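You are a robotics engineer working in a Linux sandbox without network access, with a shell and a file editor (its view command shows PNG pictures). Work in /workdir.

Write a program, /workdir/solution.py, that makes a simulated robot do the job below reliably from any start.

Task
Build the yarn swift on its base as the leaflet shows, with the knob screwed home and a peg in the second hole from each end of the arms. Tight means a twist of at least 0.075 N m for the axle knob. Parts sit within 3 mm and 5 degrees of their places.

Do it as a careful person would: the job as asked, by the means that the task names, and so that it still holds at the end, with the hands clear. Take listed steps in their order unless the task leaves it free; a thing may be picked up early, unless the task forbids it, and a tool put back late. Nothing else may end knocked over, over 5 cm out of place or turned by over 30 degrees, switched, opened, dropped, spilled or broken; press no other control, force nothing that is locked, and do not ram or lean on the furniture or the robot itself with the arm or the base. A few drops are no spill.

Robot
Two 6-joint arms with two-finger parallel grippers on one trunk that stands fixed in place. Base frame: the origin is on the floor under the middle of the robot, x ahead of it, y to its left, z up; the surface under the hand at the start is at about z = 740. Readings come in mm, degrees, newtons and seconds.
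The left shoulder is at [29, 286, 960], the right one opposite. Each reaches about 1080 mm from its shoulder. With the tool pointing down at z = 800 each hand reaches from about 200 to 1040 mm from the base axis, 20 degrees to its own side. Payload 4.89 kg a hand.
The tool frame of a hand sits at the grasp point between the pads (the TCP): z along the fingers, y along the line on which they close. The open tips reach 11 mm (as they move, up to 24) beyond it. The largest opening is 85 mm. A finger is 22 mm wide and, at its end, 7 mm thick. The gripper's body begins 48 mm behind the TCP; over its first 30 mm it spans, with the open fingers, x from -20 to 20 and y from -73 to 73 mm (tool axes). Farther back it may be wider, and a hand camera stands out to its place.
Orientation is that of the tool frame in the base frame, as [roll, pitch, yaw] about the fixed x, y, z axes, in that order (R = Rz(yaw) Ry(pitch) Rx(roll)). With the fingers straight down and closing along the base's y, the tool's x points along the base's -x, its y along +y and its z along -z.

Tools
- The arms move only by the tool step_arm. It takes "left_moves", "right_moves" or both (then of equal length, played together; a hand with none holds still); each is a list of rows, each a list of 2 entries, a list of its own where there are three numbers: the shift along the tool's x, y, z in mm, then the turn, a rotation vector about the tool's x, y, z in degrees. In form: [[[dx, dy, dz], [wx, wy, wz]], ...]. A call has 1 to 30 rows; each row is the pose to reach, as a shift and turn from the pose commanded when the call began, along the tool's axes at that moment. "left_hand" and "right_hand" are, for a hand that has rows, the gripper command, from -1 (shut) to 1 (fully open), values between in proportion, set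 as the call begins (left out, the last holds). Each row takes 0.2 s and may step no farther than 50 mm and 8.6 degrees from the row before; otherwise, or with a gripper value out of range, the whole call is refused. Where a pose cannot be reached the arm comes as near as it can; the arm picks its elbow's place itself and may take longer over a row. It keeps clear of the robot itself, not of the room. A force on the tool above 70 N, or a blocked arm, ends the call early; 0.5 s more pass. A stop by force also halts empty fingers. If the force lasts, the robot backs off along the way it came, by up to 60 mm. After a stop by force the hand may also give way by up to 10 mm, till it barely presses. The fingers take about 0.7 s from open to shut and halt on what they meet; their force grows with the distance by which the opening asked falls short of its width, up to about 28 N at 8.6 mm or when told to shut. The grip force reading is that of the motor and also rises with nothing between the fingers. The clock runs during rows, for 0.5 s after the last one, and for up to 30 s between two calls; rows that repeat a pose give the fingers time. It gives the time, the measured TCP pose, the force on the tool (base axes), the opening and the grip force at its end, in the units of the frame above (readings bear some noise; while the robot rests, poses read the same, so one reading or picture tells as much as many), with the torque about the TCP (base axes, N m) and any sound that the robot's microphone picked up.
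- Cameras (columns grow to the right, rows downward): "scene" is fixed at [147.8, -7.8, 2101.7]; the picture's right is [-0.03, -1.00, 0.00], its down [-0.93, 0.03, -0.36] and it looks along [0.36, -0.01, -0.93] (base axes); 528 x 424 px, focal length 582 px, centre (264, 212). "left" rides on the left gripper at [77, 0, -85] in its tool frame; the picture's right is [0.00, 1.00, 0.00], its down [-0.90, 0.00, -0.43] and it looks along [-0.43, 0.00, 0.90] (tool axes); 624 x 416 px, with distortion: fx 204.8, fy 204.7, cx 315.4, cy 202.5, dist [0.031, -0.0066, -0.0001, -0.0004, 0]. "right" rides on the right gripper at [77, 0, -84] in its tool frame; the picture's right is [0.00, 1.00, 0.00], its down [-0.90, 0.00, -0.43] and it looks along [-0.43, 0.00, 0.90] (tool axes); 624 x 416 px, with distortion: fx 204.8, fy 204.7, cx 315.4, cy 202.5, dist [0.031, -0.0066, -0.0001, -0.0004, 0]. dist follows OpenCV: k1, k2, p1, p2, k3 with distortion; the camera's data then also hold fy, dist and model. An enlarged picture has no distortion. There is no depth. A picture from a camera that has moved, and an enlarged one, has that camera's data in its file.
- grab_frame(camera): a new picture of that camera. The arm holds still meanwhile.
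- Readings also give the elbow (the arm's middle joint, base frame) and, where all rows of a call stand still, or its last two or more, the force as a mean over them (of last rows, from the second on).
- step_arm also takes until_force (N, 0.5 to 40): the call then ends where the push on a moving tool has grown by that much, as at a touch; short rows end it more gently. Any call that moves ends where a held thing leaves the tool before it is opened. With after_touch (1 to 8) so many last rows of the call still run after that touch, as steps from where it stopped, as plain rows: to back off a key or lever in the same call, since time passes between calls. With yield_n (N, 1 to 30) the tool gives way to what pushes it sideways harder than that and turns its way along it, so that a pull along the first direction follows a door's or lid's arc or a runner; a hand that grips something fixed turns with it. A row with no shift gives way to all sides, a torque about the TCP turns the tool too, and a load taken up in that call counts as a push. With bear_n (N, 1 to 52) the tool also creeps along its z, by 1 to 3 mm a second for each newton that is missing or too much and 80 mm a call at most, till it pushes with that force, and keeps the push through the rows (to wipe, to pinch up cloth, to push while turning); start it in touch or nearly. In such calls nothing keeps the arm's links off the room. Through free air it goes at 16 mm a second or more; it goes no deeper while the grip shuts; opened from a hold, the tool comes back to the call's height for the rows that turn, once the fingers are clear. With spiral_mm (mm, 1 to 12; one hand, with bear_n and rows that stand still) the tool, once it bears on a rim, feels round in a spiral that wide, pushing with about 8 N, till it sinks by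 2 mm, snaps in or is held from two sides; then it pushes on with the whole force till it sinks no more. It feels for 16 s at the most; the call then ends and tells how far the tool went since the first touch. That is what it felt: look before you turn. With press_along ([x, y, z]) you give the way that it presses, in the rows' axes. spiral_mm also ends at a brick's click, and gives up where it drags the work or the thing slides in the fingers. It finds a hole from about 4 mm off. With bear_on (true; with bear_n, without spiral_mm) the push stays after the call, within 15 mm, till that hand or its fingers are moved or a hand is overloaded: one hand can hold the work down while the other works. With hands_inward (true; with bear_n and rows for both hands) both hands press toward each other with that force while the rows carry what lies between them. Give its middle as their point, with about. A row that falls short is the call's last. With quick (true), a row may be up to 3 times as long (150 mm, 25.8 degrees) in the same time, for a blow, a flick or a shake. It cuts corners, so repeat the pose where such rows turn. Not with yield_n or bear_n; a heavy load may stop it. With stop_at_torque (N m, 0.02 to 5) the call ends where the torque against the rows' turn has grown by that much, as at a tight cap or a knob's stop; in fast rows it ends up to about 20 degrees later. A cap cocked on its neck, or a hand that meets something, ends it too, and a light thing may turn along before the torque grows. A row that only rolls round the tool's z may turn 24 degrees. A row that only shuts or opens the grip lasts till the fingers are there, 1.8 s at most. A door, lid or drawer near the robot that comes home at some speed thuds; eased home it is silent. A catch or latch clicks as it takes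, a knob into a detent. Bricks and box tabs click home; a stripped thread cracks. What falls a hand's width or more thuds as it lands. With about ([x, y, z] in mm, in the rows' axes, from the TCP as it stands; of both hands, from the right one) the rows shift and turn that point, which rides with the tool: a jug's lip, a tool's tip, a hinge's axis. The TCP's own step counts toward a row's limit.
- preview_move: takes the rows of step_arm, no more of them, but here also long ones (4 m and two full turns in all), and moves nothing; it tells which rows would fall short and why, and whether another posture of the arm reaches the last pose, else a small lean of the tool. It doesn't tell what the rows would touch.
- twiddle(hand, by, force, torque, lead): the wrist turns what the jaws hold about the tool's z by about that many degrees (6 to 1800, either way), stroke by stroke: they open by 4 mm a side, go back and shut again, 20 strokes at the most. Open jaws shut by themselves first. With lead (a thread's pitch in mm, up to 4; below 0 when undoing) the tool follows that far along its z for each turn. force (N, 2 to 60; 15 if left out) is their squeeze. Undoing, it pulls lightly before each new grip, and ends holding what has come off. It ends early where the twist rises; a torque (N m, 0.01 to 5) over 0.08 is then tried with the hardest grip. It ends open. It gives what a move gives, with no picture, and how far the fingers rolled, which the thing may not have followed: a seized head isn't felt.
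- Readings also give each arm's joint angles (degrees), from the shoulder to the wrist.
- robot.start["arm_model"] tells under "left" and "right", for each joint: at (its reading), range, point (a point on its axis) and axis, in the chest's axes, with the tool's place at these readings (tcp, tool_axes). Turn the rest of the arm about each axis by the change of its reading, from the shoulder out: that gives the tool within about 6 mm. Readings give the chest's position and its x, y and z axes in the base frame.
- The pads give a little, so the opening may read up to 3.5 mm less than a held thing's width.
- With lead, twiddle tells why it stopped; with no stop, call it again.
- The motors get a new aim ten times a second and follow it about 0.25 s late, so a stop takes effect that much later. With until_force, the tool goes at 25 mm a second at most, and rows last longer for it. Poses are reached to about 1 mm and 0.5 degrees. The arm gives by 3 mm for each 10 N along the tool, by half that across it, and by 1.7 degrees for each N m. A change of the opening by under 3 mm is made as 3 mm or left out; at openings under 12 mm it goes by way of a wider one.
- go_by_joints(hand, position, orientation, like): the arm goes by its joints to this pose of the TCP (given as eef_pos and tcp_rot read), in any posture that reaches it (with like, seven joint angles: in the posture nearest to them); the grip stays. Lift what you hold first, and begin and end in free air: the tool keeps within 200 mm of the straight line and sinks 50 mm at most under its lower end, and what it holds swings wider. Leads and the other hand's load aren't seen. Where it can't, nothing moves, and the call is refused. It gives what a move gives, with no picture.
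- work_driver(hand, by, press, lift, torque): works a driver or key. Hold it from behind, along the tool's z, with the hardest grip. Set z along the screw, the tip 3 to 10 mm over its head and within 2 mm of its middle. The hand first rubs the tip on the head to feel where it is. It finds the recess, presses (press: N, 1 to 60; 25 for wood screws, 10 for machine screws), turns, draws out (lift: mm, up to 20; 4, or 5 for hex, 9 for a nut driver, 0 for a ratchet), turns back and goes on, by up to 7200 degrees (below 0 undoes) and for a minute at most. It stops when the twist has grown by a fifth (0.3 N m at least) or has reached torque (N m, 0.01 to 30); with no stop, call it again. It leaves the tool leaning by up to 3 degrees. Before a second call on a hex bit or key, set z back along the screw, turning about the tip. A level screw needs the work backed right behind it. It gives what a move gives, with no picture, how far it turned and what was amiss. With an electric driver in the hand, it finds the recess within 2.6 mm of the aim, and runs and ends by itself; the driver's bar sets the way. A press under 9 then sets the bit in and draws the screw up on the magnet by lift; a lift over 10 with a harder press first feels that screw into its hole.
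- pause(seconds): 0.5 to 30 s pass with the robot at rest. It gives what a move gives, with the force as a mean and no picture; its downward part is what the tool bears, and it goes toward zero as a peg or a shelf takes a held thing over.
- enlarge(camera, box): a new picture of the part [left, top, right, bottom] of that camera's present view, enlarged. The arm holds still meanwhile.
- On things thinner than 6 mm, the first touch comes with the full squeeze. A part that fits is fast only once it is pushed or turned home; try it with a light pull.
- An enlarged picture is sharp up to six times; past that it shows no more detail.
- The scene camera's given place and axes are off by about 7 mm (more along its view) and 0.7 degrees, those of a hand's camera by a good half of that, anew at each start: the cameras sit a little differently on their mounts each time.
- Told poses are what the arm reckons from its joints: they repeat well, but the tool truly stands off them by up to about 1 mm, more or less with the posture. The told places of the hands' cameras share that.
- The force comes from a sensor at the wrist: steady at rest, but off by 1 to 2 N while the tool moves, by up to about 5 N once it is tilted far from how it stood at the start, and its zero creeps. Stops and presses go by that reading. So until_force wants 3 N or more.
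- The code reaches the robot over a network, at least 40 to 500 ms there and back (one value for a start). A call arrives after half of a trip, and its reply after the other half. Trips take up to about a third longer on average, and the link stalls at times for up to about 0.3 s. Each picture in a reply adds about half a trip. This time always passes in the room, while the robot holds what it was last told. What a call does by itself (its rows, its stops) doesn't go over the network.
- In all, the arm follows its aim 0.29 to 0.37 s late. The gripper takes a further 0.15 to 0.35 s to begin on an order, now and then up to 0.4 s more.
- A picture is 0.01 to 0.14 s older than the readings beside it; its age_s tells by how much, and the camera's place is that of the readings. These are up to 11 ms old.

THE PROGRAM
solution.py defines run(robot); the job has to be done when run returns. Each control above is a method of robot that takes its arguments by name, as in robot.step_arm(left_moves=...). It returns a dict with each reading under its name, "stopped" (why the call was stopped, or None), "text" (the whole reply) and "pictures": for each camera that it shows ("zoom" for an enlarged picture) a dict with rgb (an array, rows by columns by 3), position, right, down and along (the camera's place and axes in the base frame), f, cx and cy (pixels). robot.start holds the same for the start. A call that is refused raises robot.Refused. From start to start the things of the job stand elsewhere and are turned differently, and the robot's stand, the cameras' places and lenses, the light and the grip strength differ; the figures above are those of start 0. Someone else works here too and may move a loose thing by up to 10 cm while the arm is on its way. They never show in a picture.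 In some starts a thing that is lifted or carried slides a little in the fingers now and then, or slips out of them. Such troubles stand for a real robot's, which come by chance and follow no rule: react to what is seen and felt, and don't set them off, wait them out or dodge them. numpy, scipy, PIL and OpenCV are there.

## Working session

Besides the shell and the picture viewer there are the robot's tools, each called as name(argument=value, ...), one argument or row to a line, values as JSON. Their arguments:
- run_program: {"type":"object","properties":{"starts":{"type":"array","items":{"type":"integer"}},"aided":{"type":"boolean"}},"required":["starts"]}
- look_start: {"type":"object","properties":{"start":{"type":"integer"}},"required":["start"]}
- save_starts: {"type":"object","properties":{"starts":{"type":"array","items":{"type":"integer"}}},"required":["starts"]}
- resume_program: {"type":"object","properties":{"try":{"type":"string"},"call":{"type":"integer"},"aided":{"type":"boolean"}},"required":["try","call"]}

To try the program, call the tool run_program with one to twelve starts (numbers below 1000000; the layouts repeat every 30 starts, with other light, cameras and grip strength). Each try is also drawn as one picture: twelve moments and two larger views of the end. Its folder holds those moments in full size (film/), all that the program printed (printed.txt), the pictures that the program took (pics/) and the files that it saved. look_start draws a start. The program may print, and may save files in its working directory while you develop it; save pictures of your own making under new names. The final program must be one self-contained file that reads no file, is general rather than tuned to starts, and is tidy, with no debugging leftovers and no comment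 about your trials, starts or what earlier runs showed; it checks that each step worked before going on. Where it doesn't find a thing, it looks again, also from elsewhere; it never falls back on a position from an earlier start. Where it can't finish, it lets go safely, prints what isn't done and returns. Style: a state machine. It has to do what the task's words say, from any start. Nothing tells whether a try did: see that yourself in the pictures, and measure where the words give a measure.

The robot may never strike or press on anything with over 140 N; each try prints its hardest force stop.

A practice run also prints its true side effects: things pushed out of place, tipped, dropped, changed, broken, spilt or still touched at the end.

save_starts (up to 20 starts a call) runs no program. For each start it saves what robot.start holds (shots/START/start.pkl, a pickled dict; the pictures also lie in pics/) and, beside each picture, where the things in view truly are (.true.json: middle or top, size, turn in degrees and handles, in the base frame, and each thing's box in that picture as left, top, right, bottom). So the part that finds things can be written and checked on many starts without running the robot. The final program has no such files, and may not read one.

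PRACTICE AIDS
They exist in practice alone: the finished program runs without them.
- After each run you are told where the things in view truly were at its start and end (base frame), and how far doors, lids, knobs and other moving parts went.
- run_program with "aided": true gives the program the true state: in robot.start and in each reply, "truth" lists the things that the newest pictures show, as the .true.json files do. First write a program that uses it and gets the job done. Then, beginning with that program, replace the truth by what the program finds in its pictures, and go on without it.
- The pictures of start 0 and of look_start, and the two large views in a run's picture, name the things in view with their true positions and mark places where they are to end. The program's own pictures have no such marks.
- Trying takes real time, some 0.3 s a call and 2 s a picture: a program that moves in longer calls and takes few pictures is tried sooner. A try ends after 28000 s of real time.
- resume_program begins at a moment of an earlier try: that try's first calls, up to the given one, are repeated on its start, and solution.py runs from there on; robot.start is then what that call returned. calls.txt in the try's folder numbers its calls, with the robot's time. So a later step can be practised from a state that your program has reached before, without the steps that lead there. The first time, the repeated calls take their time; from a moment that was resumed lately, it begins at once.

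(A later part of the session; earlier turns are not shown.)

```bash
cd /workdir && tail -n +401 src/f_job.py
```

```text
        except NoWay:
            return False

    # ------------------------------------------------------------ states: fetching a part

    def choose(self):
        """Picks the part and the hand for the next step."""
        if self.step == DONE:
            return self.remeasure
        self.trust_seats()
        if self.world.missing():
            return self.search
        if self.step >= FIRST_PEG and not self.holes:
            self.holes = sorted(((self.built[n], x) for n in (LOWER_ARM, UPPER_ARM) for x in (-PEG_HOLE, PEG_HOLE)),
                                key=lambda hole: -norm(hole[0].pose(hole[1] * X) - self.hands[1].shoulder))
        parts = self.candidates()
        plan = self.plan(self.hands, parts)
        for part in parts:
            if plan is None and not part.inspected:
                plan = (self.nearest_hand(part.pose.p), part, None)
        for part in parts:
            plan = plan or self.plan_relay(self.hands, part)
        if plan is None:
            return self.free_part(parts)
        hand, self.part, self.grip = plan
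        self.use(hand)
        return self.inspect

    def free_part(self, parts):
        """The state that makes room round one of the parts: it turns the arms off it, or pushes it or a neighbour away."""
        swivels = (15, -15, 30, -30, 45, -45) if self.rotor else ()
        for self.part, self.swivel in itertools.product(parts, swivels):
            with self.arms_turned():
                if self.plan(self.hands, [self.part]) or self.plan_relay(self.hands, self.part):
                    return self.turn_arms
        neighbours = [other for other in self.neighbours(parts[0]) if other not in parts and other.pose.p[2] < self.world.table + 35]
        for self.part, self.swivel in itertools.product(parts + neighbours, (0, *swivels)):
            hands = sorted(self.hands, key=lambda hand: norm(self.part.pose.p - hand.shoulder))
            with self.arms_turned():
                self.shove = self.world.push(hands, self.part, self.loose(*GRIPS))
            if self.shove:
                return self.turn_arms if self.swivel else self.push
        return self.rethink

    def rethink(self):
        """No hand gets at a part. Everything is measured anew a few times before the job is given up."""
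        print(f"{self.step_name}: no hand gets at the part")
        for part in self.loose(*GRIPS):
            part.inspected = False
        return self.remeasure if self.rounds[self.step, "rethink"] < 4 else self.give_up

    def push(self):
        """Pushes out a part that the fingers cannot get round. It and the parts that it meets are then looked for."""
        hand, tool, start, shift, after = self.shove
        self.world.pushed_from.append(start)
        self.use(hand)
        self.travel(tool.moved(45 * Z), 0)
        hand.set_opening(0)
        if not hand.follow([tool, tool], 5, until_force=5):
            hand.follow([tool.moved(shift)], 3, until_force=12)
        hand.move([hand.aim.moved(45 * Z)], 10)
        self.forget([self.part, *self.neighbours(after)])
        return self.search

    def inspect(self):
        """Measures the part from close by and settles on the grip."""
        part = self.part
        views = self.look_at(part)
        if not self.refit(part, views, guesses=tipped(part)):
            self.forget([part])
            return self.search
        part.inspected = True
        if part.kind == "knob" and norm((part.pose.p - self.base.pose.p)[:2]) < 4:
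            return self.reach_knob
        plan = self.plan([self.hand], [part])
        self.relay = plan is None and self.plan(self.hands, self.candidates()) is None
        if self.relay:
            plan = self.plan_relay([self.hand], part)
        if plan is None:
            return self.choose
        self.grip = plan[2]
        return self.grasp

    def enclose(self, tool, opening):
        """Brings the open fingers round the part, after a last look. Tells whether it was still there."""
        hand, part, before = self.hand, self.part, self.part.pose
        self.travel(tool.moved(-45 * tool.axis), opening)
        if self.world.in_sight(part, hand.pose(hand.eye.p)) > 0.3:
            if not self.refit(part, [hand.photo(part.skin)], [3, 3, 0.3, 0.3, 0.3, 2], 3.0) or norm(part.pose.p - before.p) > 2.5:
                return False
        tool = tool.moved((part.pose(before.local(tool.p)) - tool.p) * FLAT)
        if hand.follow([tool.moved(-35 * tool.axis), tool, tool], 5, until_force=7):
            raise Trouble("the fingers met something on the way down")
        return True

    def grasp(self):
        """Takes the part and lifts it."""
        hand, part, grip = self.hand, self.part, self.grip
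        _, tool, opening, way_out = self.world.pick(hand, grip, part)
        if not self.enclose(tool, opening):
            return self.inspect
        hand.take(part, grip.width)
        on_guide = norm((part.pose.p - self.seat(self.step)[0].p)[:2]) < 5
        if way_out.any():
            hand.move([hand.aim.moved(DRAW_HEIGHT * Z + share * way_out) for share in (0, 0, 1)], 6)
        hand.move([hand.aim.moved((self.seat(self.step)[2] + 15 if on_guide else 50) * Z)], 10)
        self.measure_hold()
        if self.wrong_face(part, grip.tool):
            return self.hand_over
        return self.set_down if self.relay else self.align

    def hand_over(self):
        """Passes a bar to the other hand, which takes it by the next face round: a quarter turn toward its right side up."""
        giver, taker, part = self.hand, self.other_hand, self.part
        held, top = giver.hold.inv(), -1 if self.step == UPPER_ARM else 1
        place = self.base.pose.p - 90 * X + 190 * Z
        options = []
        for grip, end in itertools.product(GRIPS[part.kind], (UPRIGHT, turn(Z, 180))):
            tool = Pose(R=end) @ grip.tool
            if abs(tool.axis[0]) < 0.1 and abs(tool.axis @ held.axis) < 0.3 and abs(tool.p[0] - held.p[0]) > 78:
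                lie = swing((tool.axis + held.axis) * [0, 1, 1], -Z)
                for pose in (Pose(place, turn(Z, yaw) @ lie) for yaw in range(0, 360, 15)):
                    stances = ((giver, pose @ held), (taker, pose @ tool))
                    if all(hand.reaches(stance, 25) and stance.axis[1] * hand.side < -0.45 for hand, stance in stances):
                        strain = sum((hand.posture(stance)[1] / 160) ** 2 for hand, stance in stances)
                        options.append((9 * top * tool.axis[2] + grip.cost + strain, pose, Grip(tool, grip.width)))
        if not options:
            raise Trouble("the hands cannot meet")
        _, pose, grip = min(options, key=lambda option: option[0])
        self.travel(pose @ held)
        self.measure_hold()
        part.pose, self.helper = giver.pose @ giver.hold, taker
        tool = part.pose @ grip.tool
        self.travel(tool.moved(-70 * tool.axis), grip.width + 26, taker)
        if taker.follow([tool, tool], 6, until_force=8):
            raise Trouble("the other hand does not get round the part")
        taker.take(part, grip.width)
        self.hand, self.helper, self.grip = taker, giver, grip
        self.dismiss_helper()
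        self.measure_hold()
        return self.hand_over if self.wrong_face(part, grip.tool) else self.align

    def set_down(self):
        """Lays the load on a free spot, to take it again."""
        hand, part = self.hand, self.part
        tool = self.tool_at_spot(hand, part, Grip(hand.hold.inv(), self.grip.width), self.relay_spots(part), 4)
        if tool is None:
            spot = next(self.world.free_spots(part, levelled(hand.pose @ hand.hold).R, hand.pose.p), None)
            if spot is None:
                raise NoWay("there is no room to lay the part down")
            tool = spot @ hand.hold.inv()
        self.travel(tool.moved(25 * Z))
        self.lower_load()
        return self.choose

    def lower_load(self):
        """Lowers the load until it touches something, and lets go of it."""
        hand, part = self.hand, self.part
        drop = (hand.pose @ hand.hold)(part.shape.skin)[:, 2].min() - self.world.table
        hand.follow([hand.aim.moved(-(drop + 8) * Z)], 4, until_force=4)
        part.pose, part.inspected = hand.pose @ hand.hold, False
        hand.let_go()

    # ------------------------------------------------------------ states: setting a part in

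    def side_view(self, over, side, points):
        """A pose a little to one side of the given one from which the points are not hidden by the loaded hand."""
        hand, right = self.hand, unit(over.R[:, 1] * FLAT)
        shifts = [side * far * right + back * np.cross(right, -Z) for far in (20, 45, 70) for back in (0, 35, -30, 60)]
        poses = [over.moved(shift) for shift in shifts if hand.reaches(over.moved(shift), 3)]
        poses.sort(key=lambda pose: norm(pose.p - over.p - side * 45 * right) / 200 - hand.sees(pose, points))
        return next((pose for pose in poses if self.world.room(hand, pose) > 8), over)

    def align(self):
        """Measures the guide from both sides of the load, then holds the load just over it."""
        hand = self.hand
        self.trust_seats()
        self.tool = None
        self.tool = self.tool_at_seat()
        if self.tool is None:
            return self.set_down
        seat, guide, slide = self.seat(self.step)
        over = self.tool.moved((slide + 20) * Z)
        cover = guide.skin[np.linalg.norm(guide.skin - seat.p, axis=1) < (170 if guide is self.base else 105)]
        sides = [self.side_view(over, side, cover) for side in (-1, 1)]
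        views = self.look(sorted(sides, key=lambda pose: norm(pose.p - hand.aim.p)), cover)
        guides = [guide] + [self.built[LOWER_ARM]] if self.step == UPPER_ARM else [guide]
        if not all(self.refit_built(thing, views) for thing in guides):
            return self.remeasure
        self.travel(self.tool_at_seat().moved((slide + 15) * Z))
        self.measure_hold()
        self.tool = self.tool_at_seat()
        seat = self.seat(self.step)[0]
        hand.settle_at(self.tool.moved((slide + 4) * seat.axis * np.sign(seat.axis[2])))
        return self.insert

    def insert(self):
        """Lowers the part by touch. Where it catches, it is rubbed to and fro under a light load."""
        hand = self.hand
        seat, _, slide = self.seat(self.step)
        up = seat.axis * np.sign(seat.axis[2])
        wanted = KNOB_TRAVEL if self.step == KNOB else 0.0
        line = hand.aim.moved(-(hand.pose.p[2] - self.tool.p[2]) * up)
        rubs, lowest = 0, np.inf
        while True:
            hand.follow([line.moved((wanted - 6) * up)], 4, until_force=5)
            if hand.opening < self.grip.width - 5:
                raise Trouble("the part has left the fingers")
            short = hand.pose.p[2] - self.tool.p[2] - wanted
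            rubs, lowest = 1 if short < lowest - 2 else rubs + 1, min(short, lowest)
            if short < (1.5 if rubs == 1 else 3):
                return self.screw if self.step == KNOB else self.release
            if rubs > 3:
                raise Trouble(f"the part catches {short:.0f} mm over its seat")
            centre, stroke = line.moved((short + wanted) * up), 0.5 + 1.3 * rubs
            strokes = [centre.moved(side * stroke * heading(a + 45 * rubs)) for a in (45, 135) for side in (1, -1, 0)]
            hand.follow(strokes, stroke / 2.7, bear_n=4, press_along=(-up @ hand.aim.R).tolist())

    def reach_knob(self):
        """Brings the fingers round a knob that is already on the axle."""
        self.grip = GRIPS["knob"][0]
        _, tool, opening = self.world.stand(self.hand, equivalents("knob", levelled(self.part.pose)), self.grip, self.part, 45, 3, 0.3)
        if tool is None:
            self.use(self.nearest_hand(self.part.pose.p))
            return self.inspect
        return self.screw if self.enclose(tool, opening) else self.inspect

    def hold_down(self):
        """The other hand presses on an end of the cross, leaning away from the knob, so that the swift stays as it stands."""
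        helper = self.other_hand
        ends = [(bar, bar.pose([x, 0, 12])) for bar in (self.base, self.built[FOOT]) for x in (-108, 108)]
        for bar, end in sorted(ends, key=lambda option: norm(option[1] - helper.home.p) - norm(option[1] - self.hand.home.p))[:2]:
            tool = self.world.fingertips(helper, bar, end, [bearing(bar.pose.p - end) + yaw for yaw in (0, -15, 15, -35, 35)], -35)
            if tool:
                self.helper = helper
                self.touch(helper, tool)
                helper.follow([helper.aim] * 5, bear_n=HOLD_DOWN, bear_on=True, press_along=(-Z @ helper.aim.R).tolist())
                return

    def screw(self):
        """Turns the knob until it is tight. One that has not gone home before is first backed off."""
        hand = self.hand
        self.hold_down()
        hand.load, self.part.pose = None, self.seat(KNOB)[0]
        for by in [-360] * (self.rounds[KNOB, "check"] > 0) + [1080] * 5:
            reply = hand.read(self.robot.twiddle(hand=hand.name, by=by, force=15, torque=KNOB_TWIST, lead=KNOB_PITCH * np.sign(by)))
            hand.aim = hand.pose
            if hand.opening < 3:
                raise Trouble("the knob has left the fingers")
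            if by > 0 and "torque" in (reply["stopped"] or ""):
                self.dismiss_helper()
                return self.release
        raise Trouble("the knob does not get tight")

    def release(self):
        self.part.pose = self.seat(self.step)[0]
        self.hand.let_go()
        return self.check

    def seated(self, step, part, views):
        """Whether the views show the part in the place of the step."""
        if not self.refit(part, views):
            return False
        seat = self.seat(step)[0]
        off, lean = part.pose.p - seat.p, angle_between(part.pose.axis, seat.axis)
        if part.kind in ("hub", "rest"):
            lean = min(lean, 180 - lean)
        skew = abs(wrap(part.pose.yaw - seat.yaw, 180)) if part.kind in BARS else 0
        return norm(off[:2]) < 6 and abs(off[2]) < 2.5 and lean < 4 and skew < 10

    def check(self):
        """Looks whether the part sits where it belongs."""
        step = self.step
        if not self.seated(step, self.part, self.look_at(self.part)):
            raise Trouble("the part is not seen in its place")
        self.built[step] = self.part
        return self.remeasure if step == KNOB else self.choose

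    # ------------------------------------------------------------ states: the end, and setbacks

    def review(self):
        """Turns the arms as the leaflet shows them if they have drifted, goes over the small parts and leaves the swift."""
        self.swivel = wrap(self.base.pose.yaw + ARM_ANGLE - self.built[LOWER_ARM].pose.yaw, 180)
        if abs(self.swivel) > 1.2 and self.rounds[DONE, "turn_arms"] < 3:
            return self.turn_arms
        views = self.look_around(self.base.pose.p)
        for step in range(KNOB, DONE):
            part = self.built[step]
            if not self.seated(step, part, views) and not self.seated(step, part, self.look_at(part)):
                self.part = self.built.pop(step)
                raise Trouble("the part is no longer in its place")
        self.travel(self.hand.home)
        print("The yarn swift is built.")
        return None

    def turn_arms(self):
        """Takes an arm between the knob and a peg and leads it round the axle by the swivel angle."""
        arc = [self.about_axle(angle) for angle in np.linspace(0, self.swivel, 3 + int(abs(self.swivel) / 3))]
        options = [(*self.world.stand(hand, [pose], grip, arm), hand, grip, arm)
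                   for hand in self.hands for arm in self.rotor if arm.kind == "arm"
                   for pose in equivalents("arm", arm.pose) for grip in GRIPS["arm"]]
        options.sort(key=lambda option: option[0] - abs(option[4].tool.p[0]) / 30 + (option[3] is not self.hand))
        for _, tool, opening, hand, self.grip, self.part in options:
            if tool and hand.reaches(arc[-1] @ tool.moved(45 * Z), 5):
                self.use(hand)
                if self.enclose(tool, opening):
                    hand.shut(self.grip.width)
                    hand.follow([shift @ hand.aim for shift in [*arc, arc[-1]]], 4, until_force=8)
                    hand.let_go()
                    self.swivel_model(self.swivel)
                return self.remeasure
        raise Trouble("no hand can turn the arms")

    def swivel_model(self, angle):
        for part in self.rotor:
            part.pose = self.about_axle(angle) @ part.pose

    @contextlib.contextmanager
    def arms_turned(self):
        """Supposes for a while that the arms have been turned by the swivel angle."""
        self.swivel_model(self.swivel)
        yield
        self.swivel_model(-self.swivel)

    def recover(self):
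        """Gets the hand clear and goes back to where the trouble can be seen."""
        hand, part = self.hand, self.part
        hand.read(self.robot.pause(seconds=1.5))
        hand.aim = hand.pose
        self.dismiss_helper()
        if hand.load and hand.opening > self.grip.width - 5:
            seat, _, slide = self.seat(self.step)
            depth = seat.p[2] + slide + 15 - (hand.pose @ hand.hold).p[2]
            if depth > 0:
                hand.move([hand.aim.moved(depth * Z)], 6)
            again = self.hand_over if self.wrong_face(part, hand.hold.inv()) else self.align
            return again if self.rounds[self.step, "recover"] % 3 else self.set_down
        lost = hand.load
        if lost:
            lost.pose = hand.pose @ hand.hold
        if hand.pose.p[2] < self.world.table + 200:
            hand.let_go()
        hand.load = None
        if not self.surveyed:
            return self.survey
        if lost and norm((lost.pose.p - self.seat(self.step)[0].p)[:2]) < 8 and lost.kind != "knob":
            lost.pose = self.seat(self.step)[0]
            return self.check
        if lost:
            self.forget([lost])
            return self.search
        if part:
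            part.inspected = False
        return self.remeasure

    def give_up(self):
        """Lays down what is held and takes the hand away."""
        print("Not done: " + (", ".join(STEPS[step][0] for step in range(DONE) if step not in self.built) or "the last look"))
        self.dismiss_helper()
        if self.hand.load:
            try:
                self.set_down()
            except NoWay:
                self.lower_load()
        self.travel(self.hand.home, Hand.OPEN)
        return None


def run(robot):
    Job(robot).run()
```

```bash
cd /workdir && cat src/a_geo.py | head -n 320; cat src/b_fit.py
```

```text
"""Builds the yarn swift: cross foot, hub, two arms, knob, four pegs, four yarn rests.

The hand cameras find each part by its colour and outline and measure it by fitting its edges.
A state machine then fetches the part, measures it in the fingers, sets it in place by touch
and looks whether it sits right. Lengths are in mm and angles in degrees.
"""
import collections
import contextlib
import functools
import itertools

import cv2
import numpy as np
from scipy.spatial.transform import Rotation

X, Y, Z = np.eye(3)
FLAT = np.array([1.0, 1.0, 0.0])


# ---------------------------------------------------------------- geometry

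def norm(v):
    return float(np.linalg.norm(v))


def unit(v):
    return v / max(norm(v), 1e-9)


def turn(axis, angle):
    return cv2.Rodrigues(np.radians(angle) * np.asarray(axis, float))[0]


def turn_of(R):
    """The rotation vector of R."""
    return Rotation.from_matrix(R).as_rotvec(degrees=True)


def heading(angle):
    return np.array([np.cos(np.radians(angle)), np.sin(np.radians(angle)), 0.0])


def bearing(v):
    return float(np.degrees(np.arctan2(v[1], v[0])))


def wrap(angle, period=360.0):
    return (angle + period / 2) % period - period / 2


def angle_between(a, b):
    return float(np.degrees(np.arccos(np.clip(unit(a) @ unit(b), -1, 1))))


def swing(a, b):
    """The least rotation that takes direction a to direction b."""
    axis = np.cross(a, b)
    if norm(axis) < 1e-6:
        axis = np.cross(a, X if abs(unit(a)[0]) < 0.9 else Y)
    return turn(unit(axis), angle_between(a, b))


def tool_down(yaw, tilt=0.0):
    """Fingers down with the camera behind them as seen along yaw; tilt lifts the camera over them."""
    return turn(Z, yaw) @ np.diag([-1.0, 1.0, -1.0]) @ turn(Y, tilt)


class Pose:
    def __init__(self, p=(0, 0, 0), R=None):
        self.p = np.array(p, float)
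        self.R = np.eye(3) if R is None else np.array(R, float)

    def __matmul__(self, other):
        return Pose(self.p + self.R @ other.p, self.R @ other.R)

    def __call__(self, points):
        return np.asarray(points, float) @ self.R.T + self.p

    def local(self, points):
        return (np.asarray(points, float) - self.p) @ self.R

    def inv(self):
        return Pose(-self.R.T @ self.p, self.R.T)

    def moved(self, shift):
        return Pose(self.p + shift, self.R)

    @property
    def axis(self):
        return self.R[:, 2]

    @property
    def yaw(self):
        return bearing(self.R[:, 0])


class Shape:
    """A rigid thing as boxes and cylinders about its z axis, with sample points on its edges."""

    def __init__(self):
        self.boxes, self.cylinders, self.limbs = [], [], []
        self.edges = np.zeros((0, 4, 3))
        self.skin = np.zeros((0, 3))

    def add_edges(self, points, tangents, face_a, face_b):
        block = np.stack(np.broadcast_arrays(points, tangents, face_a, face_b), axis=1)
        self.edges = np.concatenate([self.edges, block])

    def line(self, a, b, face_a, face_b, pitch=5.0):
        a, b = np.array(a, float), np.array(b, float)
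        n = max(2, int(round(norm(b - a) / pitch)))
        along = (np.arange(n)[:, None] + 0.5) / n
        self.add_edges(a + along * (b - a), unit(b - a), unit(np.array(face_a, float)), unit(np.array(face_b, float)))

    def circle(self, radius, z, face_a, face_b, x=0.0, pitch=2.2):
        """Faces are given as (outward, upward) parts of their normals."""
        n = max(12, int(2 * np.pi * radius / pitch))
        a = np.arange(n) * 2 * np.pi / n
        out = np.stack([np.cos(a), np.sin(a), 0 * a], axis=1)
        faces = [(r * out + up * Z) / np.hypot(r, up) for r, up in (face_a, face_b)]
        self.add_edges(radius * out + [x, 0, z], np.cross(Z, out), *faces)

    def hole(self, radius, chamfer, z, up, x=0.0):
        self.circle(radius + chamfer, z, (0, up), (0, up), x, pitch=1.8)
        self.circle(radius, z - up * chamfer, (-1, up), (-1, up), x, pitch=1.8)

    def box(self, low, high):
        low, high = np.array(low, float), np.array(high, float)
        self.boxes.append((low, high))
        counts = np.ceil((high - low) / 5).astype(int) + 1
        grid = np.stack(np.meshgrid(*map(np.linspace, low, high, counts)), axis=-1).reshape(-1, 3)
        outer = (np.isclose(grid, low) | np.isclose(grid, high)).any(axis=1)
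        self.skin = np.concatenate([self.skin, grid[outer]])
        return self

    def cylinder(self, radius, z0, z1, straight=True):
        """One that is not straight stands for a rounded end; its sides are not looked for."""
        self.cylinders.append((radius, z0, z1))
        self.limbs += [(radius, z0, z1)] * straight
        a = np.linspace(0, 2 * np.pi, max(8, int(radius * 1.5)), endpoint=False)
        for z in np.linspace(z0, z1, int(np.ceil((z1 - z0) / 5)) + 1):
            ring = np.stack([radius * np.cos(a), radius * np.sin(a), z + 0 * a], axis=1)
            self.skin = np.concatenate([self.skin, ring])
        return self

    def outline(self, eye):
        """Points and tangents of the edges that face the eye, all in the shape's own frame."""
        points, tangents, face_a, face_b = self.edges.transpose(1, 0, 2)
        sight = eye - points
        sight /= np.linalg.norm(sight, axis=1, keepdims=True)
        facing = np.maximum((sight * face_a).sum(axis=1), (sight * face_b).sum(axis=1)) > 0.08
        points, tangents = [points[facing]], [tangents[facing]]
        away = np.hypot(eye[0], eye[1])
        for radius, z0, z1 in self.limbs:
            if away > 1.5 * radius:
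                z = np.arange(z0 + 1.2, z1 - 1, 2.4)
                for side in (-1, 1):
                    out = heading(bearing(eye) + side * np.degrees(np.arccos(radius / away)))
                    points.append(radius * out + z[:, None] * Z)
                    tangents.append(np.tile(Z, (len(z), 1)))
        return np.concatenate(points), np.concatenate(tangents)

    def hides(self, eye, points, margin):
        """Which points lie behind the shape, grown by margin, as seen from the eye."""
        ray = points - eye
        ray[np.abs(ray) < 1e-9] = 1e-9
        hidden = np.zeros(len(points), bool)
        for low, high in self.boxes:
            a, b = (low - margin - eye) / ray, (high + margin - eye) / ray
            enter, leave = np.minimum(a, b).max(axis=1), np.maximum(a, b).min(axis=1)
            hidden |= (enter < leave) & (enter < 1) & (leave > 0)
        for radius, z0, z1 in self.cylinders:
            a, b = (z0 - margin - eye[2]) / ray[:, 2], (z1 + margin - eye[2]) / ray[:, 2]
            square = (ray[:, :2] ** 2).sum(axis=1)
            middle = -(ray[:, :2] @ eye[:2]) / square
            half = middle ** 2 - (eye[:2] @ eye[:2] - (radius + margin) ** 2) / square
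            root = np.sqrt(np.maximum(half, 0))
            enter, leave = np.maximum(np.minimum(a, b), middle - root), np.minimum(np.maximum(a, b), middle + root)
            hidden |= (half > 0) & (enter < leave) & (enter < 1) & (leave > 0)
        return hidden

    def distance(self, points):
        """Signed distance of points from the shape's surface."""
        best = np.full(len(points), np.inf)
        offsets = [np.maximum(low - points, points - high) for low, high in self.boxes]
        for radius, z0, z1 in self.cylinders:
            offsets.append(np.stack([np.hypot(points[:, 0], points[:, 1]) - radius,
                                     np.maximum(z0 - points[:, 2], points[:, 2] - z1)], axis=1))
        for d in offsets:
            best = np.minimum(best, np.linalg.norm(np.maximum(d, 0), axis=1) + np.minimum(d.max(axis=1), 0))
        return best


def lap_bar(length, width, height, notch, up, holes=(), bevel=2.0):
    """A bar along x with a half-lap notch that opens to the side `up`; holes are (x, bore, chamfer)."""
    shape = Shape()
    l, w, h, n = length / 2, width / 2, height / 2 * up, notch / 2
    shape.box([-n, -w, min(0, -h)], [n, w, max(0, -h)])
    for s in (-1, 1):
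        shape.box([min(s * n, s * l), -w, -abs(h)], [max(s * n, s * l), w, abs(h)])
        shape.line([-l, s * w, -h], [l, s * w, -h], s * Y, -up * Z)
        shape.line([-n, s * w, 0], [n, s * w, 0], s * Y, up * Z, pitch=3)
        shape.line([s * (n + bevel), -w, h], [s * (n + bevel), w, h], up * Z, up * Z, pitch=3)
        shape.line([s * n, -w, h - up * bevel], [s * n, w, h - up * bevel], up * Z - s * X, -s * X, pitch=3)
        for t in (-1, 1):
            shape.line([t * (n + bevel), s * w, h], [t * l, s * w, h], s * Y, up * Z)
            shape.line([s * l, -w, t * h], [s * l, w, t * h], s * X, t * up * Z, pitch=3)
            shape.line([s * l, t * w, -h], [s * l, t * w, h], s * X, t * Y, pitch=4)
            shape.line([s * n, t * w, 0], [s * n, t * w, h - up * bevel], t * Y, t * Y, pitch=3)
    for x, bore, chamfer in holes:
        shape.hole(bore, chamfer, h if x else 0, up, x)
        shape.hole(bore, chamfer, -h, -up, x)
    return shape


def bored_disc(radius, height, bore, chamfer=1.0):
    shape = Shape().cylinder(radius, -height / 2, height / 2)
    for up in (-1, 1):
        shape.circle(radius - chamfer, up * height / 2, (0, up), (0, up))
        shape.circle(radius, up * (height / 2 - chamfer), (1, up), (1, 0))
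        shape.hole(bore, chamfer, up * height / 2, up)
    return shape


def base_shape():
    shape = lap_bar(260, 45, 24, 46, 1).cylinder(4, 0, 77)
    shape.circle(3, 80, (0, 1), (0, 1), pitch=0.8)
    return shape


def knob_shape():
    shape = Shape().cylinder(16, -3, 6).cylinder(9, -9, -3).cylinder(14.5, 6, 10, straight=False).cylinder(8, -10, -9, straight=False)
    shape.circle(14, 10, (0, 1), (1, 1))
    shape.circle(16, 6, (1, 1), (1, 0))
    for radius, z in ((16, -4), (9, -10)):
        shape.circle(radius, z + 1, (1, 0), (1, -1))
        shape.circle(radius - 1, z, (0, -1), (0, -1))
    shape.hole(4.3, 1, -10, -1)
    return shape


def peg_shape():
    shape = Shape().cylinder(7, -39, 52).cylinder(4, -55, -39).cylinder(5.5, 52, 56, straight=False)
    shape.circle(4.05, 56, (0, 1), (1, 1), pitch=1.0)
    shape.circle(7, -39, (1, 0), (0, -1), pitch=1.2)
    shape.circle(4, -55, (1, 0), (1, -1), pitch=1.0)
    return shape


def tray_shape(length):
    shape = Shape().box([-length / 2, -105, -8], [length / 2, 105, 0])
    for s in (-1, 1):
        l = length / 2
        shape.box([-l, s * 102 - 3, 0], [l, s * 102 + 3, 4]).box([s * (l - 3) - 3, -99, 0], [s * (l - 3) + 3, 99, 4])
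        for inset in (0, 6):
            shape.line([inset - l, s * (105 - inset), 4], [l - inset, s * (105 - inset), 4], Z, Z, pitch=10)
            shape.line([s * (l - inset), inset - 105, 4], [s * (l - inset), 105 - inset, 4], Z, Z, pitch=10)
    return shape


def finger_reach(opening):
    """How far the finger tips stand beyond the TCP."""
    return float(np.sqrt(57.15 ** 2 - (opening / 2 - 5.5) ** 2) - 33)


@functools.cache
def gripper_shape(opening, with_wrist=True):
    half, tip = opening / 2, finger_reach(opening)
    shape = Shape()
    for s in (-1, 1):
        for x, y0, y1, z0, z1 in ((11, half, half + 7, tip - 6, tip), (11, half, half + 13, tip - 38, tip - 6),
                                  (14, half + 2, half + 31, tip - 54, tip - 38), (19.5, 6, half + 14, -76, tip - 43),
                                  (14, 30, max(half + 31, 62), -95, tip - 54)):
            shape.box([-x, min(s * y0, s * y1), z0], [x, max(s * y0, s * y1), z1])
    shape.box([-20, -40, -102], [20, 40, -48])
    if with_wrist:
        shape.box([-55, -18, -119], [-31, 18, -83]).box([30, -25, -120], [98, 25, -82]).cylinder(40, -200, -102)
    return shape


def fittings_tray_shape():
    shape = tray_shape(310).box([95, -90, 0], [135, 90, 20])
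    for s in (-1, 1):
        shape.line([115 + 20 * s, -90, 20], [115 + 20 * s, 90, 20], Z, Z)
        shape.line([95, 90 * s, 20], [135, 90 * s, 20], Z, Z)
    return shape


def leaflet_shape():
    """The sheet leans back; only its lower edge and corners are looked for."""
    shape = Shape().box([0, -210, -6], [300, 210, 0])
    shape.line([0, -210, 0], [0, 210, 0], Z, Z)
    for s in (-1, 1):
        shape.line([0, 210 * s, 0], [30, 210 * s, 0], Z, Z, pitch=2)
    return shape


ARM_HOLES = (70, 100, 130, 160)
SHAPES = {
    "base": base_shape(),
    "foot": lap_bar(260, 45, 24, 46, -1, [(0, 4.2, 0.8)]),
    "hub": bored_disc(24, 35, 4.5),
    "arm": lap_bar(360, 32, 20, 33, 1, [(0, 4.5, 1)] + [(s * x, 4.15, 0.8) for x in ARM_HOLES for s in (-1, 1)]),
    "knob": knob_shape(),
    "peg": peg_shape(),
    "rest": bored_disc(19, 14, 7.5),
    "arm tray": tray_shape(380),
    "fittings tray": fittings_tray_shape(),
    "leaflet": leaflet_shape(),
}


# ---------------------------------------------------------------- pictures and edge fitting

def camera_pose(picture):
    axes = np.column_stack([picture["right"], picture["down"], picture["along"]])
    return Pose(picture["position"], Rotation.from_matrix(axes).as_matrix())


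class View:
    """A picture of a hand camera. The mount is that camera's true pose in its told frame, cast its error of hue."""

    def __init__(self, picture, tool, opening, mount, cast):
        rgb = picture["rgb"]
        self.f, self.centre = float(picture["f"]), np.array([picture["cx"], picture["cy"]]) - 0.5
        if picture.get("dist") is not None:
            lens = np.array([[self.f, 0, self.centre[0]], [0, picture.get("fy", self.f), self.centre[1]], [0, 0, 1]])
            ideal = lens.copy()
            ideal[1, 1] = self.f
            rgb = cv2.undistort(rgb, lens, np.array(picture["dist"], float), None, ideal)
        self.rgb = rgb.astype(np.float32)
        self.tone = cv2.GaussianBlur(np.log(self.rgb + 40), (0, 0), 0.7)
        self.size = np.array(rgb.shape[1::-1])
        self.told, self.mount, self.cast = camera_pose(picture), mount, cast
        self.blockers = [(gripper_shape(round(opening), False), tool, 1.5)]

    @property
    def camera(self):
        return self.told @ self.mount

    def ruddy(self):
        """The tone with its redness stressed: that sets a peg off from its shadow and from pale wood."""
        return np.dstack([self.tone, 3 * (self.tone[..., 0] - self.tone[..., 1])])

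    def project(self, points):
        q = self.camera.local(points)
        return self.f * q[..., :2] / np.maximum(q[..., 2:], 1e-3) + self.centre

    def ray(self, pixel):
        return self.camera.R @ unit(np.append((np.asarray(pixel) - self.centre) / self.f, 1))

    def shows(self, points, others=(), border=3):
        """Which points lie in the picture, hidden neither by the hand nor by the other things."""
        pixels = self.project(points)
        seen = ((pixels > border) & (pixels < self.size - 1 - border)).all(axis=1)
        eye = self.camera.p
        points = points + 2.5 * (eye - points) / np.linalg.norm(eye - points, axis=1, keepdims=True)
        for shape, pose, margin in itertools.chain(self.blockers, ((s, p, -0.3) for s, p in others)):
            seen[seen] = ~shape.hides(pose.local(eye), pose.local(points[seen]), margin)
        return seen

    def sample(self, image, pixels):
        pixels = pixels.astype(np.float32)
        return cv2.remap(image, pixels[..., 0], pixels[..., 1], cv2.INTER_LINEAR, borderMode=cv2.BORDER_REPLICATE)


class EdgeSearch:
    """The edges that a picture shows near the outline of a shape in a supposed pose."""

    KEPT = 5

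    def __init__(self, view, shape, pose, reach, others):
        self.view = view
        points, tangents = shape.outline(pose.local(view.camera.p))
        seen = view.shows(pose(points), [(shape, pose), *others])
        points, tangents = points[seen], tangents[seen]
        self.scale = view.f / np.maximum(view.camera.local(pose(points))[:, 2], 20)
        pixels = view.project(pose(points))
        along = view.project(pose(points + 0.1 * tangents)) - pixels
        length = np.linalg.norm(along, axis=1)
        plain = length > 0.025 * self.scale
        self.points, self.pixels, self.scale = points[plain], pixels[plain], self.scale[plain]
        along = along[plain] / length[plain, None]
        self.normals = along[:, ::-1] * [1, -1]
        self.offsets = self.weights = np.zeros((0, self.KEPT))
        if len(self.points):
            self.find_edges(view.ruddy if shape is SHAPES["peg"] else view.tone, along, reach)

    def find_edges(self, image, along, reach):
        span = int(np.clip(reach * np.median(self.scale), 4, 70)) + 2
        steps = np.arange(-span, span + 1)
        sideways = np.linspace(-1, 1, 5)[:, None] * np.clip(0.9 * self.scale, 1, 4)
        grid = self.pixels[:, None] + steps[:, None] * self.normals[:, None]
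        profile = np.mean([self.view.sample(image, grid + (s[:, None] * along)[:, None]) for s in sideways], axis=0)
        slope = np.linalg.norm(profile[:, 2:] - profile[:, :-2], axis=2) / 2
        floor = 2.2 * np.percentile(slope, 30) + 0.003
        left, middle, right = slope[:, :-2], slope[:, 1:-1], slope[:, 2:]
        peaks = np.where((middle > left) & (middle >= right) & (middle > floor), middle, 0)
        best = np.argsort(-peaks, axis=1)[:, :self.KEPT]
        left, middle, right, peaks = (np.take_along_axis(a, best, axis=1) for a in (left, middle, right, peaks))
        self.offsets = steps[2:-2][best] + np.clip(0.5 * (right - left) / np.maximum(2 * middle - left - right, 1e-9), -1, 1)
        self.weights = np.maximum(peaks - 0.7 * floor, 0) / (peaks + 0.035)

    def misfit(self, pose, width):
        """For each point: how far it is off the edges within width of it (pixels), and their weight."""
        shift = ((self.view.project(pose(self.points)) - self.pixels) * self.normals).sum(axis=1)
        gaps = shift[:, None] - self.offsets
        weights = self.weights * np.exp(-0.5 * (gaps / np.maximum(width * self.scale, 0.6)[:, None]) ** 2)
        total = weights.sum(axis=1)
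        return (weights * gaps).sum(axis=1) / (total + 1e-9), total / (total + 0.15)

    def slopes(self, pose, pivot):
        """How the misfit changes with the shape's shift and turn about the pivot, and with the camera's mount."""
        camera, world = self.view.camera, pose(self.points)
        q = camera.local(world)
        g = np.column_stack([self.normals, -(self.normals * q[:, :2]).sum(axis=1) / q[:, 2]]) * self.view.f / q[:, 2:]
        w = g @ camera.R.T
        return np.hstack([w, np.radians(np.cross(world - pose(pivot), w)), -g, np.radians(np.cross(g, q))])


class Fit:
    """A pose, the share of its outline that lies on edges, and how many outline points were in view."""

    def __init__(self, pose, score, points):
        self.pose, self.score, self.points = pose, score, points


def fit_pose(views, shape, guess, spread, reach=4.0, others=(), frame=None, calibrate=False):
    """Fits a shape to the edges in the views. spread: how far it may be off the guess, in shift and turn
    about the origin and axes of frame. With calibrate, the views' camera mount is fitted as well."""
    frame = frame or Pose(guess.p)
    pivot = guess.local(frame.p)
    prior = np.zeros((12, 12))
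    prior[:6, :6] = np.kron(np.eye(2), frame.R.T) / np.array(spread, float)[:, None]
    prior[6:, 6:] = np.diag(1 / np.array([4, 4, 4, 0.5, 0.5, 0.5]))
    pose, mount, free = guess, views[0].mount, 12 if calibrate else 6
    while True:
        searches = [EdgeSearch(view, shape, pose, max(1.6 * reach, 1.5), others) for view in views]
        searches = [search for search in searches if len(search.points)]
        if not searches:
            return Fit(guess, 0.0, 0)
        for width in np.repeat(np.maximum(reach * np.array([0.6, 0.4, 0.25]), 0.2), 3):
            off = np.concatenate([pose(pivot) - frame.p, turn_of(pose.R @ guess.R.T), mount.p, turn_of(mount.R)])
            normal, pull = prior.T @ prior, prior.T @ prior @ off
            for search in searches:
                gaps, weights = search.misfit(pose, width)
                weights = weights / (np.maximum(width * search.scale, 0.6) * 2.5) ** 2
                slopes = search.slopes(pose, pivot)
                normal, pull = normal + slopes.T @ (slopes * weights[:, None]), pull + slopes.T @ (weights * gaps)
            step = -np.linalg.solve(normal[:free, :free], pull[:free])
            pose = Pose(pose(pivot) + step[:3], turn(step[3:6], 1) @ pose.R) @ Pose(-pivot)
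            if calibrate:
                moved = mount @ Pose(step[6:9], turn(step[9:], 1))
                mount.p, mount.R = moved.p, moved.R
        if reach <= 1.0:
            support = np.concatenate([search.misfit(pose, 0.3)[1] for search in searches])
            return Fit(pose, float(support.mean()), len(support))
        reach = max(reach * 0.4, 0.8)
```

```bash
cd /workdir && cat src/d_hand.py; cat dev/build.sh; cat /tmp/show.sh; cat /tmp/x.py; cat dev/x_drop.py
```

```text
# ---------------------------------------------------------------- the hands

class Trouble(Exception):
    """A step did not go as planned."""


class NoWay(Trouble):
    """The hand cannot get where it is wanted, and has not set out."""


class Hand:
    """One arm with its gripper and camera. aim is the pose last commanded, pose the one measured."""

    ARM_SPAN, ARM_OFFSET, WRIST, TOOL, GIRTH = 817.0, 134.0, 100.0, 242.0, 70.0
    OPEN = 85.0

    def __init__(self, robot, name):
        start = robot.start
        self.robot, self.name, self.side = robot, name, 1 if name == "left" else -1
        chest = Pose(start["chest position"], np.transpose(start["chest axes"]))
        self.shoulder = chest(start["arm_model"][name]["point"][0])
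        self.home = Pose([430, 520 * self.side, 1070], tool_down(0))
        self.mount, self.cast = Pose(), np.zeros(2)
        self.load = self.hold = None
        self.read(start)
        self.aim = self.pose
        picture = start["pictures"][name]
        self.eye = self.pose.inv() @ camera_pose(picture)
        self.f, self.centre, self.size = picture["f"], np.array([picture["cx"], picture["cy"]]), np.array(picture["rgb"].shape[1::-1])

    def read(self, reply):
        R = Rotation.from_euler("xyz", reply[self.name + "_tcp_rot"], degrees=True).as_matrix()
        self.pose = Pose(reply[self.name + "_eef_pos"], R)
        self.opening = float(np.clip(reply[self.name + "_opening"], 0, self.OPEN))
        self.force = np.array(reply[self.name + "_ft_force"], float)
        return reply

    def wrist_joints(self, p, z):
        """For a tool at p pointing along z: the three joints of the wrist, from the hand to the forearm."""
        last = p - self.TOOL * z
        span = last - self.shoulder
        pan = bearing(span) + self.side * np.degrees(np.arcsin(self.ARM_OFFSET / max(norm(span[:2]), self.ARM_OFFSET)))
        across = heading(pan + 90)
        middle = last - self.WRIST * unit(np.cross(z, across))
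        return last, middle, middle + self.side * self.ARM_OFFSET * across

    def wrist(self, tool):
        """Points along the middle of the wrist's links."""
        last, middle, first = self.wrist_joints(tool.p, tool.axis)
        return np.concatenate([np.linspace(last, middle, 4), np.linspace(middle, first, 7)])

    def wrist_axes(self, p, z):
        """For a tool at p pointing along z: the reach left in the arm, and the tool's x and y at zero roll."""
        last, middle, first = self.wrist_joints(p, z)
        x = unit(middle - last)
        return self.ARM_SPAN - norm(first - self.shoulder), x, np.cross(z, x)

    def posture(self, pose):
        """The reach left in the arm and the roll of the last joint."""
        slack, x, y = self.wrist_axes(pose.p, pose.axis)
        return slack, bearing([pose.R[:, 0] @ x, pose.R[:, 0] @ y])

    def reaches(self, pose, spare):
        slack, roll = self.posture(pose)
        return slack > spare and abs(roll) < 172 - spare / 3

    def within_reach(self, pose):
        """The pose, lowered as far as the arm needs to reach it."""
        while self.posture(pose)[0] < 2 and pose.p[2] > TABLE:
            pose = pose.moved(-4 * Z)
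        return pose

    def rolled(self, p, z, roll):
        _, x, y = self.wrist_axes(p, z)
        return Pose(p, np.column_stack([x, y, z]) @ turn(Z, roll))

    def way(self, a, b):
        """Poses from a to b on a straight line, rolling the way that the last joint allows."""
        rolls = self.posture(a)[1], self.posture(b)[1]
        count = max(norm(b.p - a.p) / 38, (abs(rolls[1] - rolls[0]) + angle_between(a.axis, b.axis)) / 7)
        return [self.rolled(a.p + t * (b.p - a.p), unit(a.axis + t * (b.axis - a.axis)), rolls[0] + t * (rolls[1] - rolls[0]))
                for t in np.linspace(0, 1, int(count) + 2)]

    def follow(self, poses, step=40.0, opening=None, **options):
        """Moves through the poses. Returns why the move was stopped, or None."""
        path = [self.aim]
        for pose in poses:
            last = path[-1]
            shift, spin = pose.p - last.p, turn_of(pose.R @ last.R.T)
            count = int(max(norm(shift) / step, norm(spin) / 8.3)) + 1
            path += [Pose(last.p + t * shift, turn(spin, t) @ last.R) for t in np.arange(1, count + 1) / count]
        if opening is not None:
            options[self.name + "_hand"] = float(np.clip(2 * opening / self.OPEN - 1, -1, 1))
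        path, stopped = path[1:], None
        while path and not stopped:
            rows = list(itertools.takewhile(lambda pose: norm(turn_of(self.aim.R.T @ pose.R)) < 160, path[:30]))
            path = path[len(rows):]
            options[self.name + "_moves"] = [[self.aim.local(p.p).tolist(), turn_of(self.aim.R.T @ p.R).tolist()] for p in rows]
            stopped = self.read(self.robot.step_arm(**options))["stopped"]
            self.aim = self.pose if stopped or "bear_n" in options else rows[-1]
        return stopped

    def move(self, poses, step=40.0, opening=None):
        """Moves through free air, and lets the measured pose correct the reckoning of the aim."""
        stopped = self.follow([*poses, poses[-1], poses[-1]], step, opening)
        if stopped:
            raise Trouble(f"the {self.name} hand was stopped: {stopped}")
        shift, spin = self.pose.p - self.aim.p, turn_of(self.pose.R @ self.aim.R.T)
        trust = 1.0 if norm(shift) > 4 or norm(spin) > 1.5 else 0.35
        self.aim = Pose(self.aim.p + trust * shift, turn(spin, trust) @ self.aim.R)

    def settle_at(self, goal):
        """Goes to a pose as exactly as the joints allow. They stick in small moves, so each try takes a run-up."""
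        aim = goal
        for _ in range(3):
            if self.follow([aim.moved(6 * Z + 5 * self.side * Y), aim.moved(6 * Z), aim, aim], 10):
                raise Trouble(f"the {self.name} hand was stopped over its goal")
            miss = goal.p - self.pose.p
            if norm(miss[:2]) < 0.35:
                break
            aim = aim.moved(miss)

    def set_opening(self, opening):
        self.follow([self.aim] * 2, opening=opening)
        before = np.inf
        while abs(self.opening - before) > 0.3:
            before = self.opening
            self.read(self.robot.pause(seconds=0.5))

    def shut(self, width):
        self.set_opening(0)
        if abs(self.opening - width) > 4:
            raise Trouble(f"the fingers shut to {self.opening:.0f} mm on a part of {width} mm")

    def take(self, part, width):
        self.shut(width)
        self.load, self.hold = part, self.pose.inv() @ part.pose
        self.hold.p[1] = 0

    def let_go(self):
        """Opens the fingers, unless they are shut on nothing, and draws the hand back."""
        self.load = None
        if self.opening > 3:
            self.set_opening(min(max(self.opening + 16, 30), self.OPEN))
        self.move([self.aim.moved(-45 * self.aim.axis)], 15)

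    def pixels(self, tool, points):
        q = (tool @ self.eye @ self.mount).local(points)
        return self.f * q[:, :2] / np.maximum(q[:, 2:], 20) + self.centre

    def sees(self, tool, points):
        """The share of the points that the camera has in view, past the fingers and the load, with the tool at a pose."""
        pixels, eye = self.pixels(tool, points), tool(self.eye.p)
        seen = ((pixels > 0) & (pixels < self.size)).all(axis=1)
        for shape, pose in ((gripper_shape(round(self.opening), False), tool), (self.load.shape, tool @ self.hold)):
            seen &= ~shape.hides(pose.local(eye), pose.local(points), 3.0)
        return float(seen.mean())

    def photo(self, points=None):
        """A picture, enlarged to the given points if there are any."""
        if points is None:
            picture = self.robot.grab_frame(camera=self.name)["pictures"][self.name]
        else:
            pixels = np.clip(self.pixels(self.pose, points), 0, self.size)
            low, high = pixels.min(axis=0), pixels.max(axis=0)
            half = self.size / 2 * np.clip(((high - low + 30) / self.size).max(), 0.22, 0.95)
            middle = np.clip((low + high) / 2, half, self.size - half)
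            box = [int(edge) for edge in (*(middle - half), *(middle + half))]
            picture = self.robot.enlarge(camera=self.name, box=box)["pictures"]["zoom"]
        self.pose = camera_pose(picture) @ self.eye.inv()
        view = View(picture, self.pose, self.opening, self.mount, self.cast)
        if self.load:
            view.blockers.append((self.load.shape, self.pose @ self.hold, 2.0))
        return view

    def viewpoint(self, point, distance, lean, roll, aside):
        """The pose from which the camera has the point above the fingers, aside degrees off its middle,
        with the tool leaning outward by lean."""
        z = turn(np.cross(unit((point - self.shoulder) * FLAT), Z), lean) @ -Z
        R = self.rolled(point - 100 * z, z, roll).R
        sight = self.eye.R @ unit(np.array([np.tan(np.radians(aside)), -0.21, 1]))
        return Pose(point - R @ (distance * sight + self.eye.p), R)
#!/bin/sh
cd /workdir
if [ "$1" = final ]; then cat src/*.py > solution.py; else cat src/*.py dev/hook.py $1 > solution.py; fi
python -c "import ast;ast.parse(open('solution.py').read())" && wc -l solution.py
#!/bin/bash
for f in "$@"; do echo $f; grep "LANDS\|plan \|PRINT\|COLL\|UNRE\|push\|turn_arms\|hand_over\|rethink\|BUG" /tmp/mock/log_$f.txt | grep -v "dropped" | sed 's/^\[[0-9 s]*\] *//; s/  */ /g' | cut -c1-100 | uniq | paste -sd'|' ; done
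_STEPS,_END={k:int(k==4 or _rng.random()<(0.5 if 5<=k<9 else 0.15)) for k in range(13)},99
# dev only: lets the load go in the first carry of chosen steps
_rng = np.random.default_rng(); _DROPPED = collections.Counter(); _LEFT = {}
_mv = Hand.move
def _move(s, poses, step=40.0, opening=None):
    j = _ST['job']
    if j.step >= _END: raise KeyboardInterrupt
    if s.load and _DROPPED[j.step] < _STEPS.get(j.step, 0) and _ST['state'] == 'align':
        left = _LEFT.setdefault(j.step, _rng.choice([_rng.uniform(0, 90), _rng.uniform(30, 420)])); last = s.aim; path = []
        for p in poses:
            n = int(norm(p.p - last.p) / 40) + 1
            path += [Pose(last.p + (p.p - last.p) * k / n, turn(turn_of(p.R @ last.R.T), k / n) @ last.R) for k in range(1, n + 1)]; last = p
        d = np.cumsum([norm(b.p - a.p) for a, b in zip([s.aim] + path, path)])
        if d[-1] > left or _LEFT.get((j.step, 'n'), 0) >= 1:
            k = max(min(int(np.searchsorted(d, left)), len(path) - 1) - 2, 0); _DROPPED[j.step] += 1; _LEFT.clear()
            if k: s.follow(path[:k])
            s.follow(path[k:k + 4], opening=s.opening + 12); s.set_opening(0)
            _log('  DROP', j.step_name, s.pose.p); raise Trouble('dropped')
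        _LEFT[j.step] -= d[-1]; _LEFT[j.step, 'n'] = 1
    return _mv(s, poses, step, opening)
Hand.move = _move
def _custom(job):
    try: job.run()
    except KeyboardInterrupt: print('END OF TEST')
_pr = print
def print(*a):
    if 'dropped' in str(a[0]) or 'no grip' in str(a[0]): _log('PRINT', *a)
    else: _pr(*a)
```

```bash
cd /workdir && dev/build.sh && (LIMIT=500 python dev/mock.py 13 1 > /tmp/m1.txt 2>&1 & LIMIT=500 python dev/mock.py 3 1 > /tmp/m2.txt 2>&1; wait); tail -n 5 /tmp/m1.txt /tmp/m2.txt; /tmp/show.sh 13_1 3_1; grep -c BUG /tmp/mock/log_13_1.txt /tmp/mock/log_3_1.txt
```

```text
1995 solution.py
==> /tmp/m1.txt <==
The yarn swift is built.
13 1 cpu 116 collisions 0 unreachable 0 set_down 1 turn 1 hand_over 0 push 0

==> /tmp/m2.txt <==
The yarn swift is built.
3 1 cpu 118 collisions 0 unreachable 0 set_down 0 turn 1 hand_over 0 push 0
13_1
plan left foot [780. 333. 762.] y-6.0 ax[0. 0.] grip 0|plan left hub [ 664. -234. 765.] y79.0 ax[0. 0.] grip 0|plan left arm [805. 438. 758.] y5.0 ax[0. 0.] grip 0|plan left arm [799. 500. 758.] y5.0 ax[ 0. -0.]v grip 24|plan right knob [ 658. -309. 758.] y0.0 ax[0. 0.] grip 0|plan left knob [641.05 -56.56 750. ] y90.0 ax[-0. 0.] grip 0|plan left peg [ 878. -144. 807.] y-86.0 ax[0. 0.] grip 2|plan right peg [ 887. -282. 807.] y-86.0 ax[0. 0.] grip 1|plan right peg [ 884. -236. 807.] y-86.0 ax[0. 0.] grip 1|plan right peg [ 881. -190. 807.] y-86.0 ax[0. 0.] grip 0|plan left rest [ 707. -160. 755.] y-172.0 ax[0. 0.] grip 3|plan right rest [ 742. -262. 755.] y-86.0 ax[0. 0.] grip 3|plan right rest [ 807. -246. 755.] y85.0 ax[0. 0.] grip 3|plan right rest [ 805. -178. 755.] y-86.0 ax[0. 0.] grip 3|== last look turn_arms right pic 142|PRINT The yarn swift is built.
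3_1
plan left foot [643. 202. 761.] y-18.0 ax[0. 0.] grip 0|plan right hub [ 481. -328. 765.] y-83.0 ax[0. 0.] grip 0|plan left arm [659. 319. 758.] y1.0 ax[0. 0.] grip 0|plan left arm [658. 382. 758.] y1.0 ax[ 0. -0.]v grip 24|plan right knob [ 475. -465. 758.] y0.0 ax[0. 0.] grip 0|plan right peg [ 715. -430. 807.] y-93.0 ax[0. 0.] grip 0|plan right peg [ 718. -385. 807.] y-93.0 ax[0. 0.] grip 0|plan right peg [ 720. -339. 807.] y-93.0 ax[0. 0.] grip 0|plan right peg [ 723. -293. 807.] y-93.0 ax[0. 0.] grip 0|plan right rest [ 567. -340. 755.] y-108.0 ax[0. 0.] grip 2|plan right rest [ 576. -417. 755.] y85.0 ax[0. 0.] grip 2|plan right rest [ 645. -358. 755.] y-99.0 ax[0. 0.] grip 2|plan right rest [ 659. -278. 755.] y132.0 ax[0. 0.] grip 2|== last look turn_arms right pic 138|PRINT The yarn swift is built.
/tmp/mock/log_13_1.txt:0
/tmp/mock/log_3_1.txt:0
```

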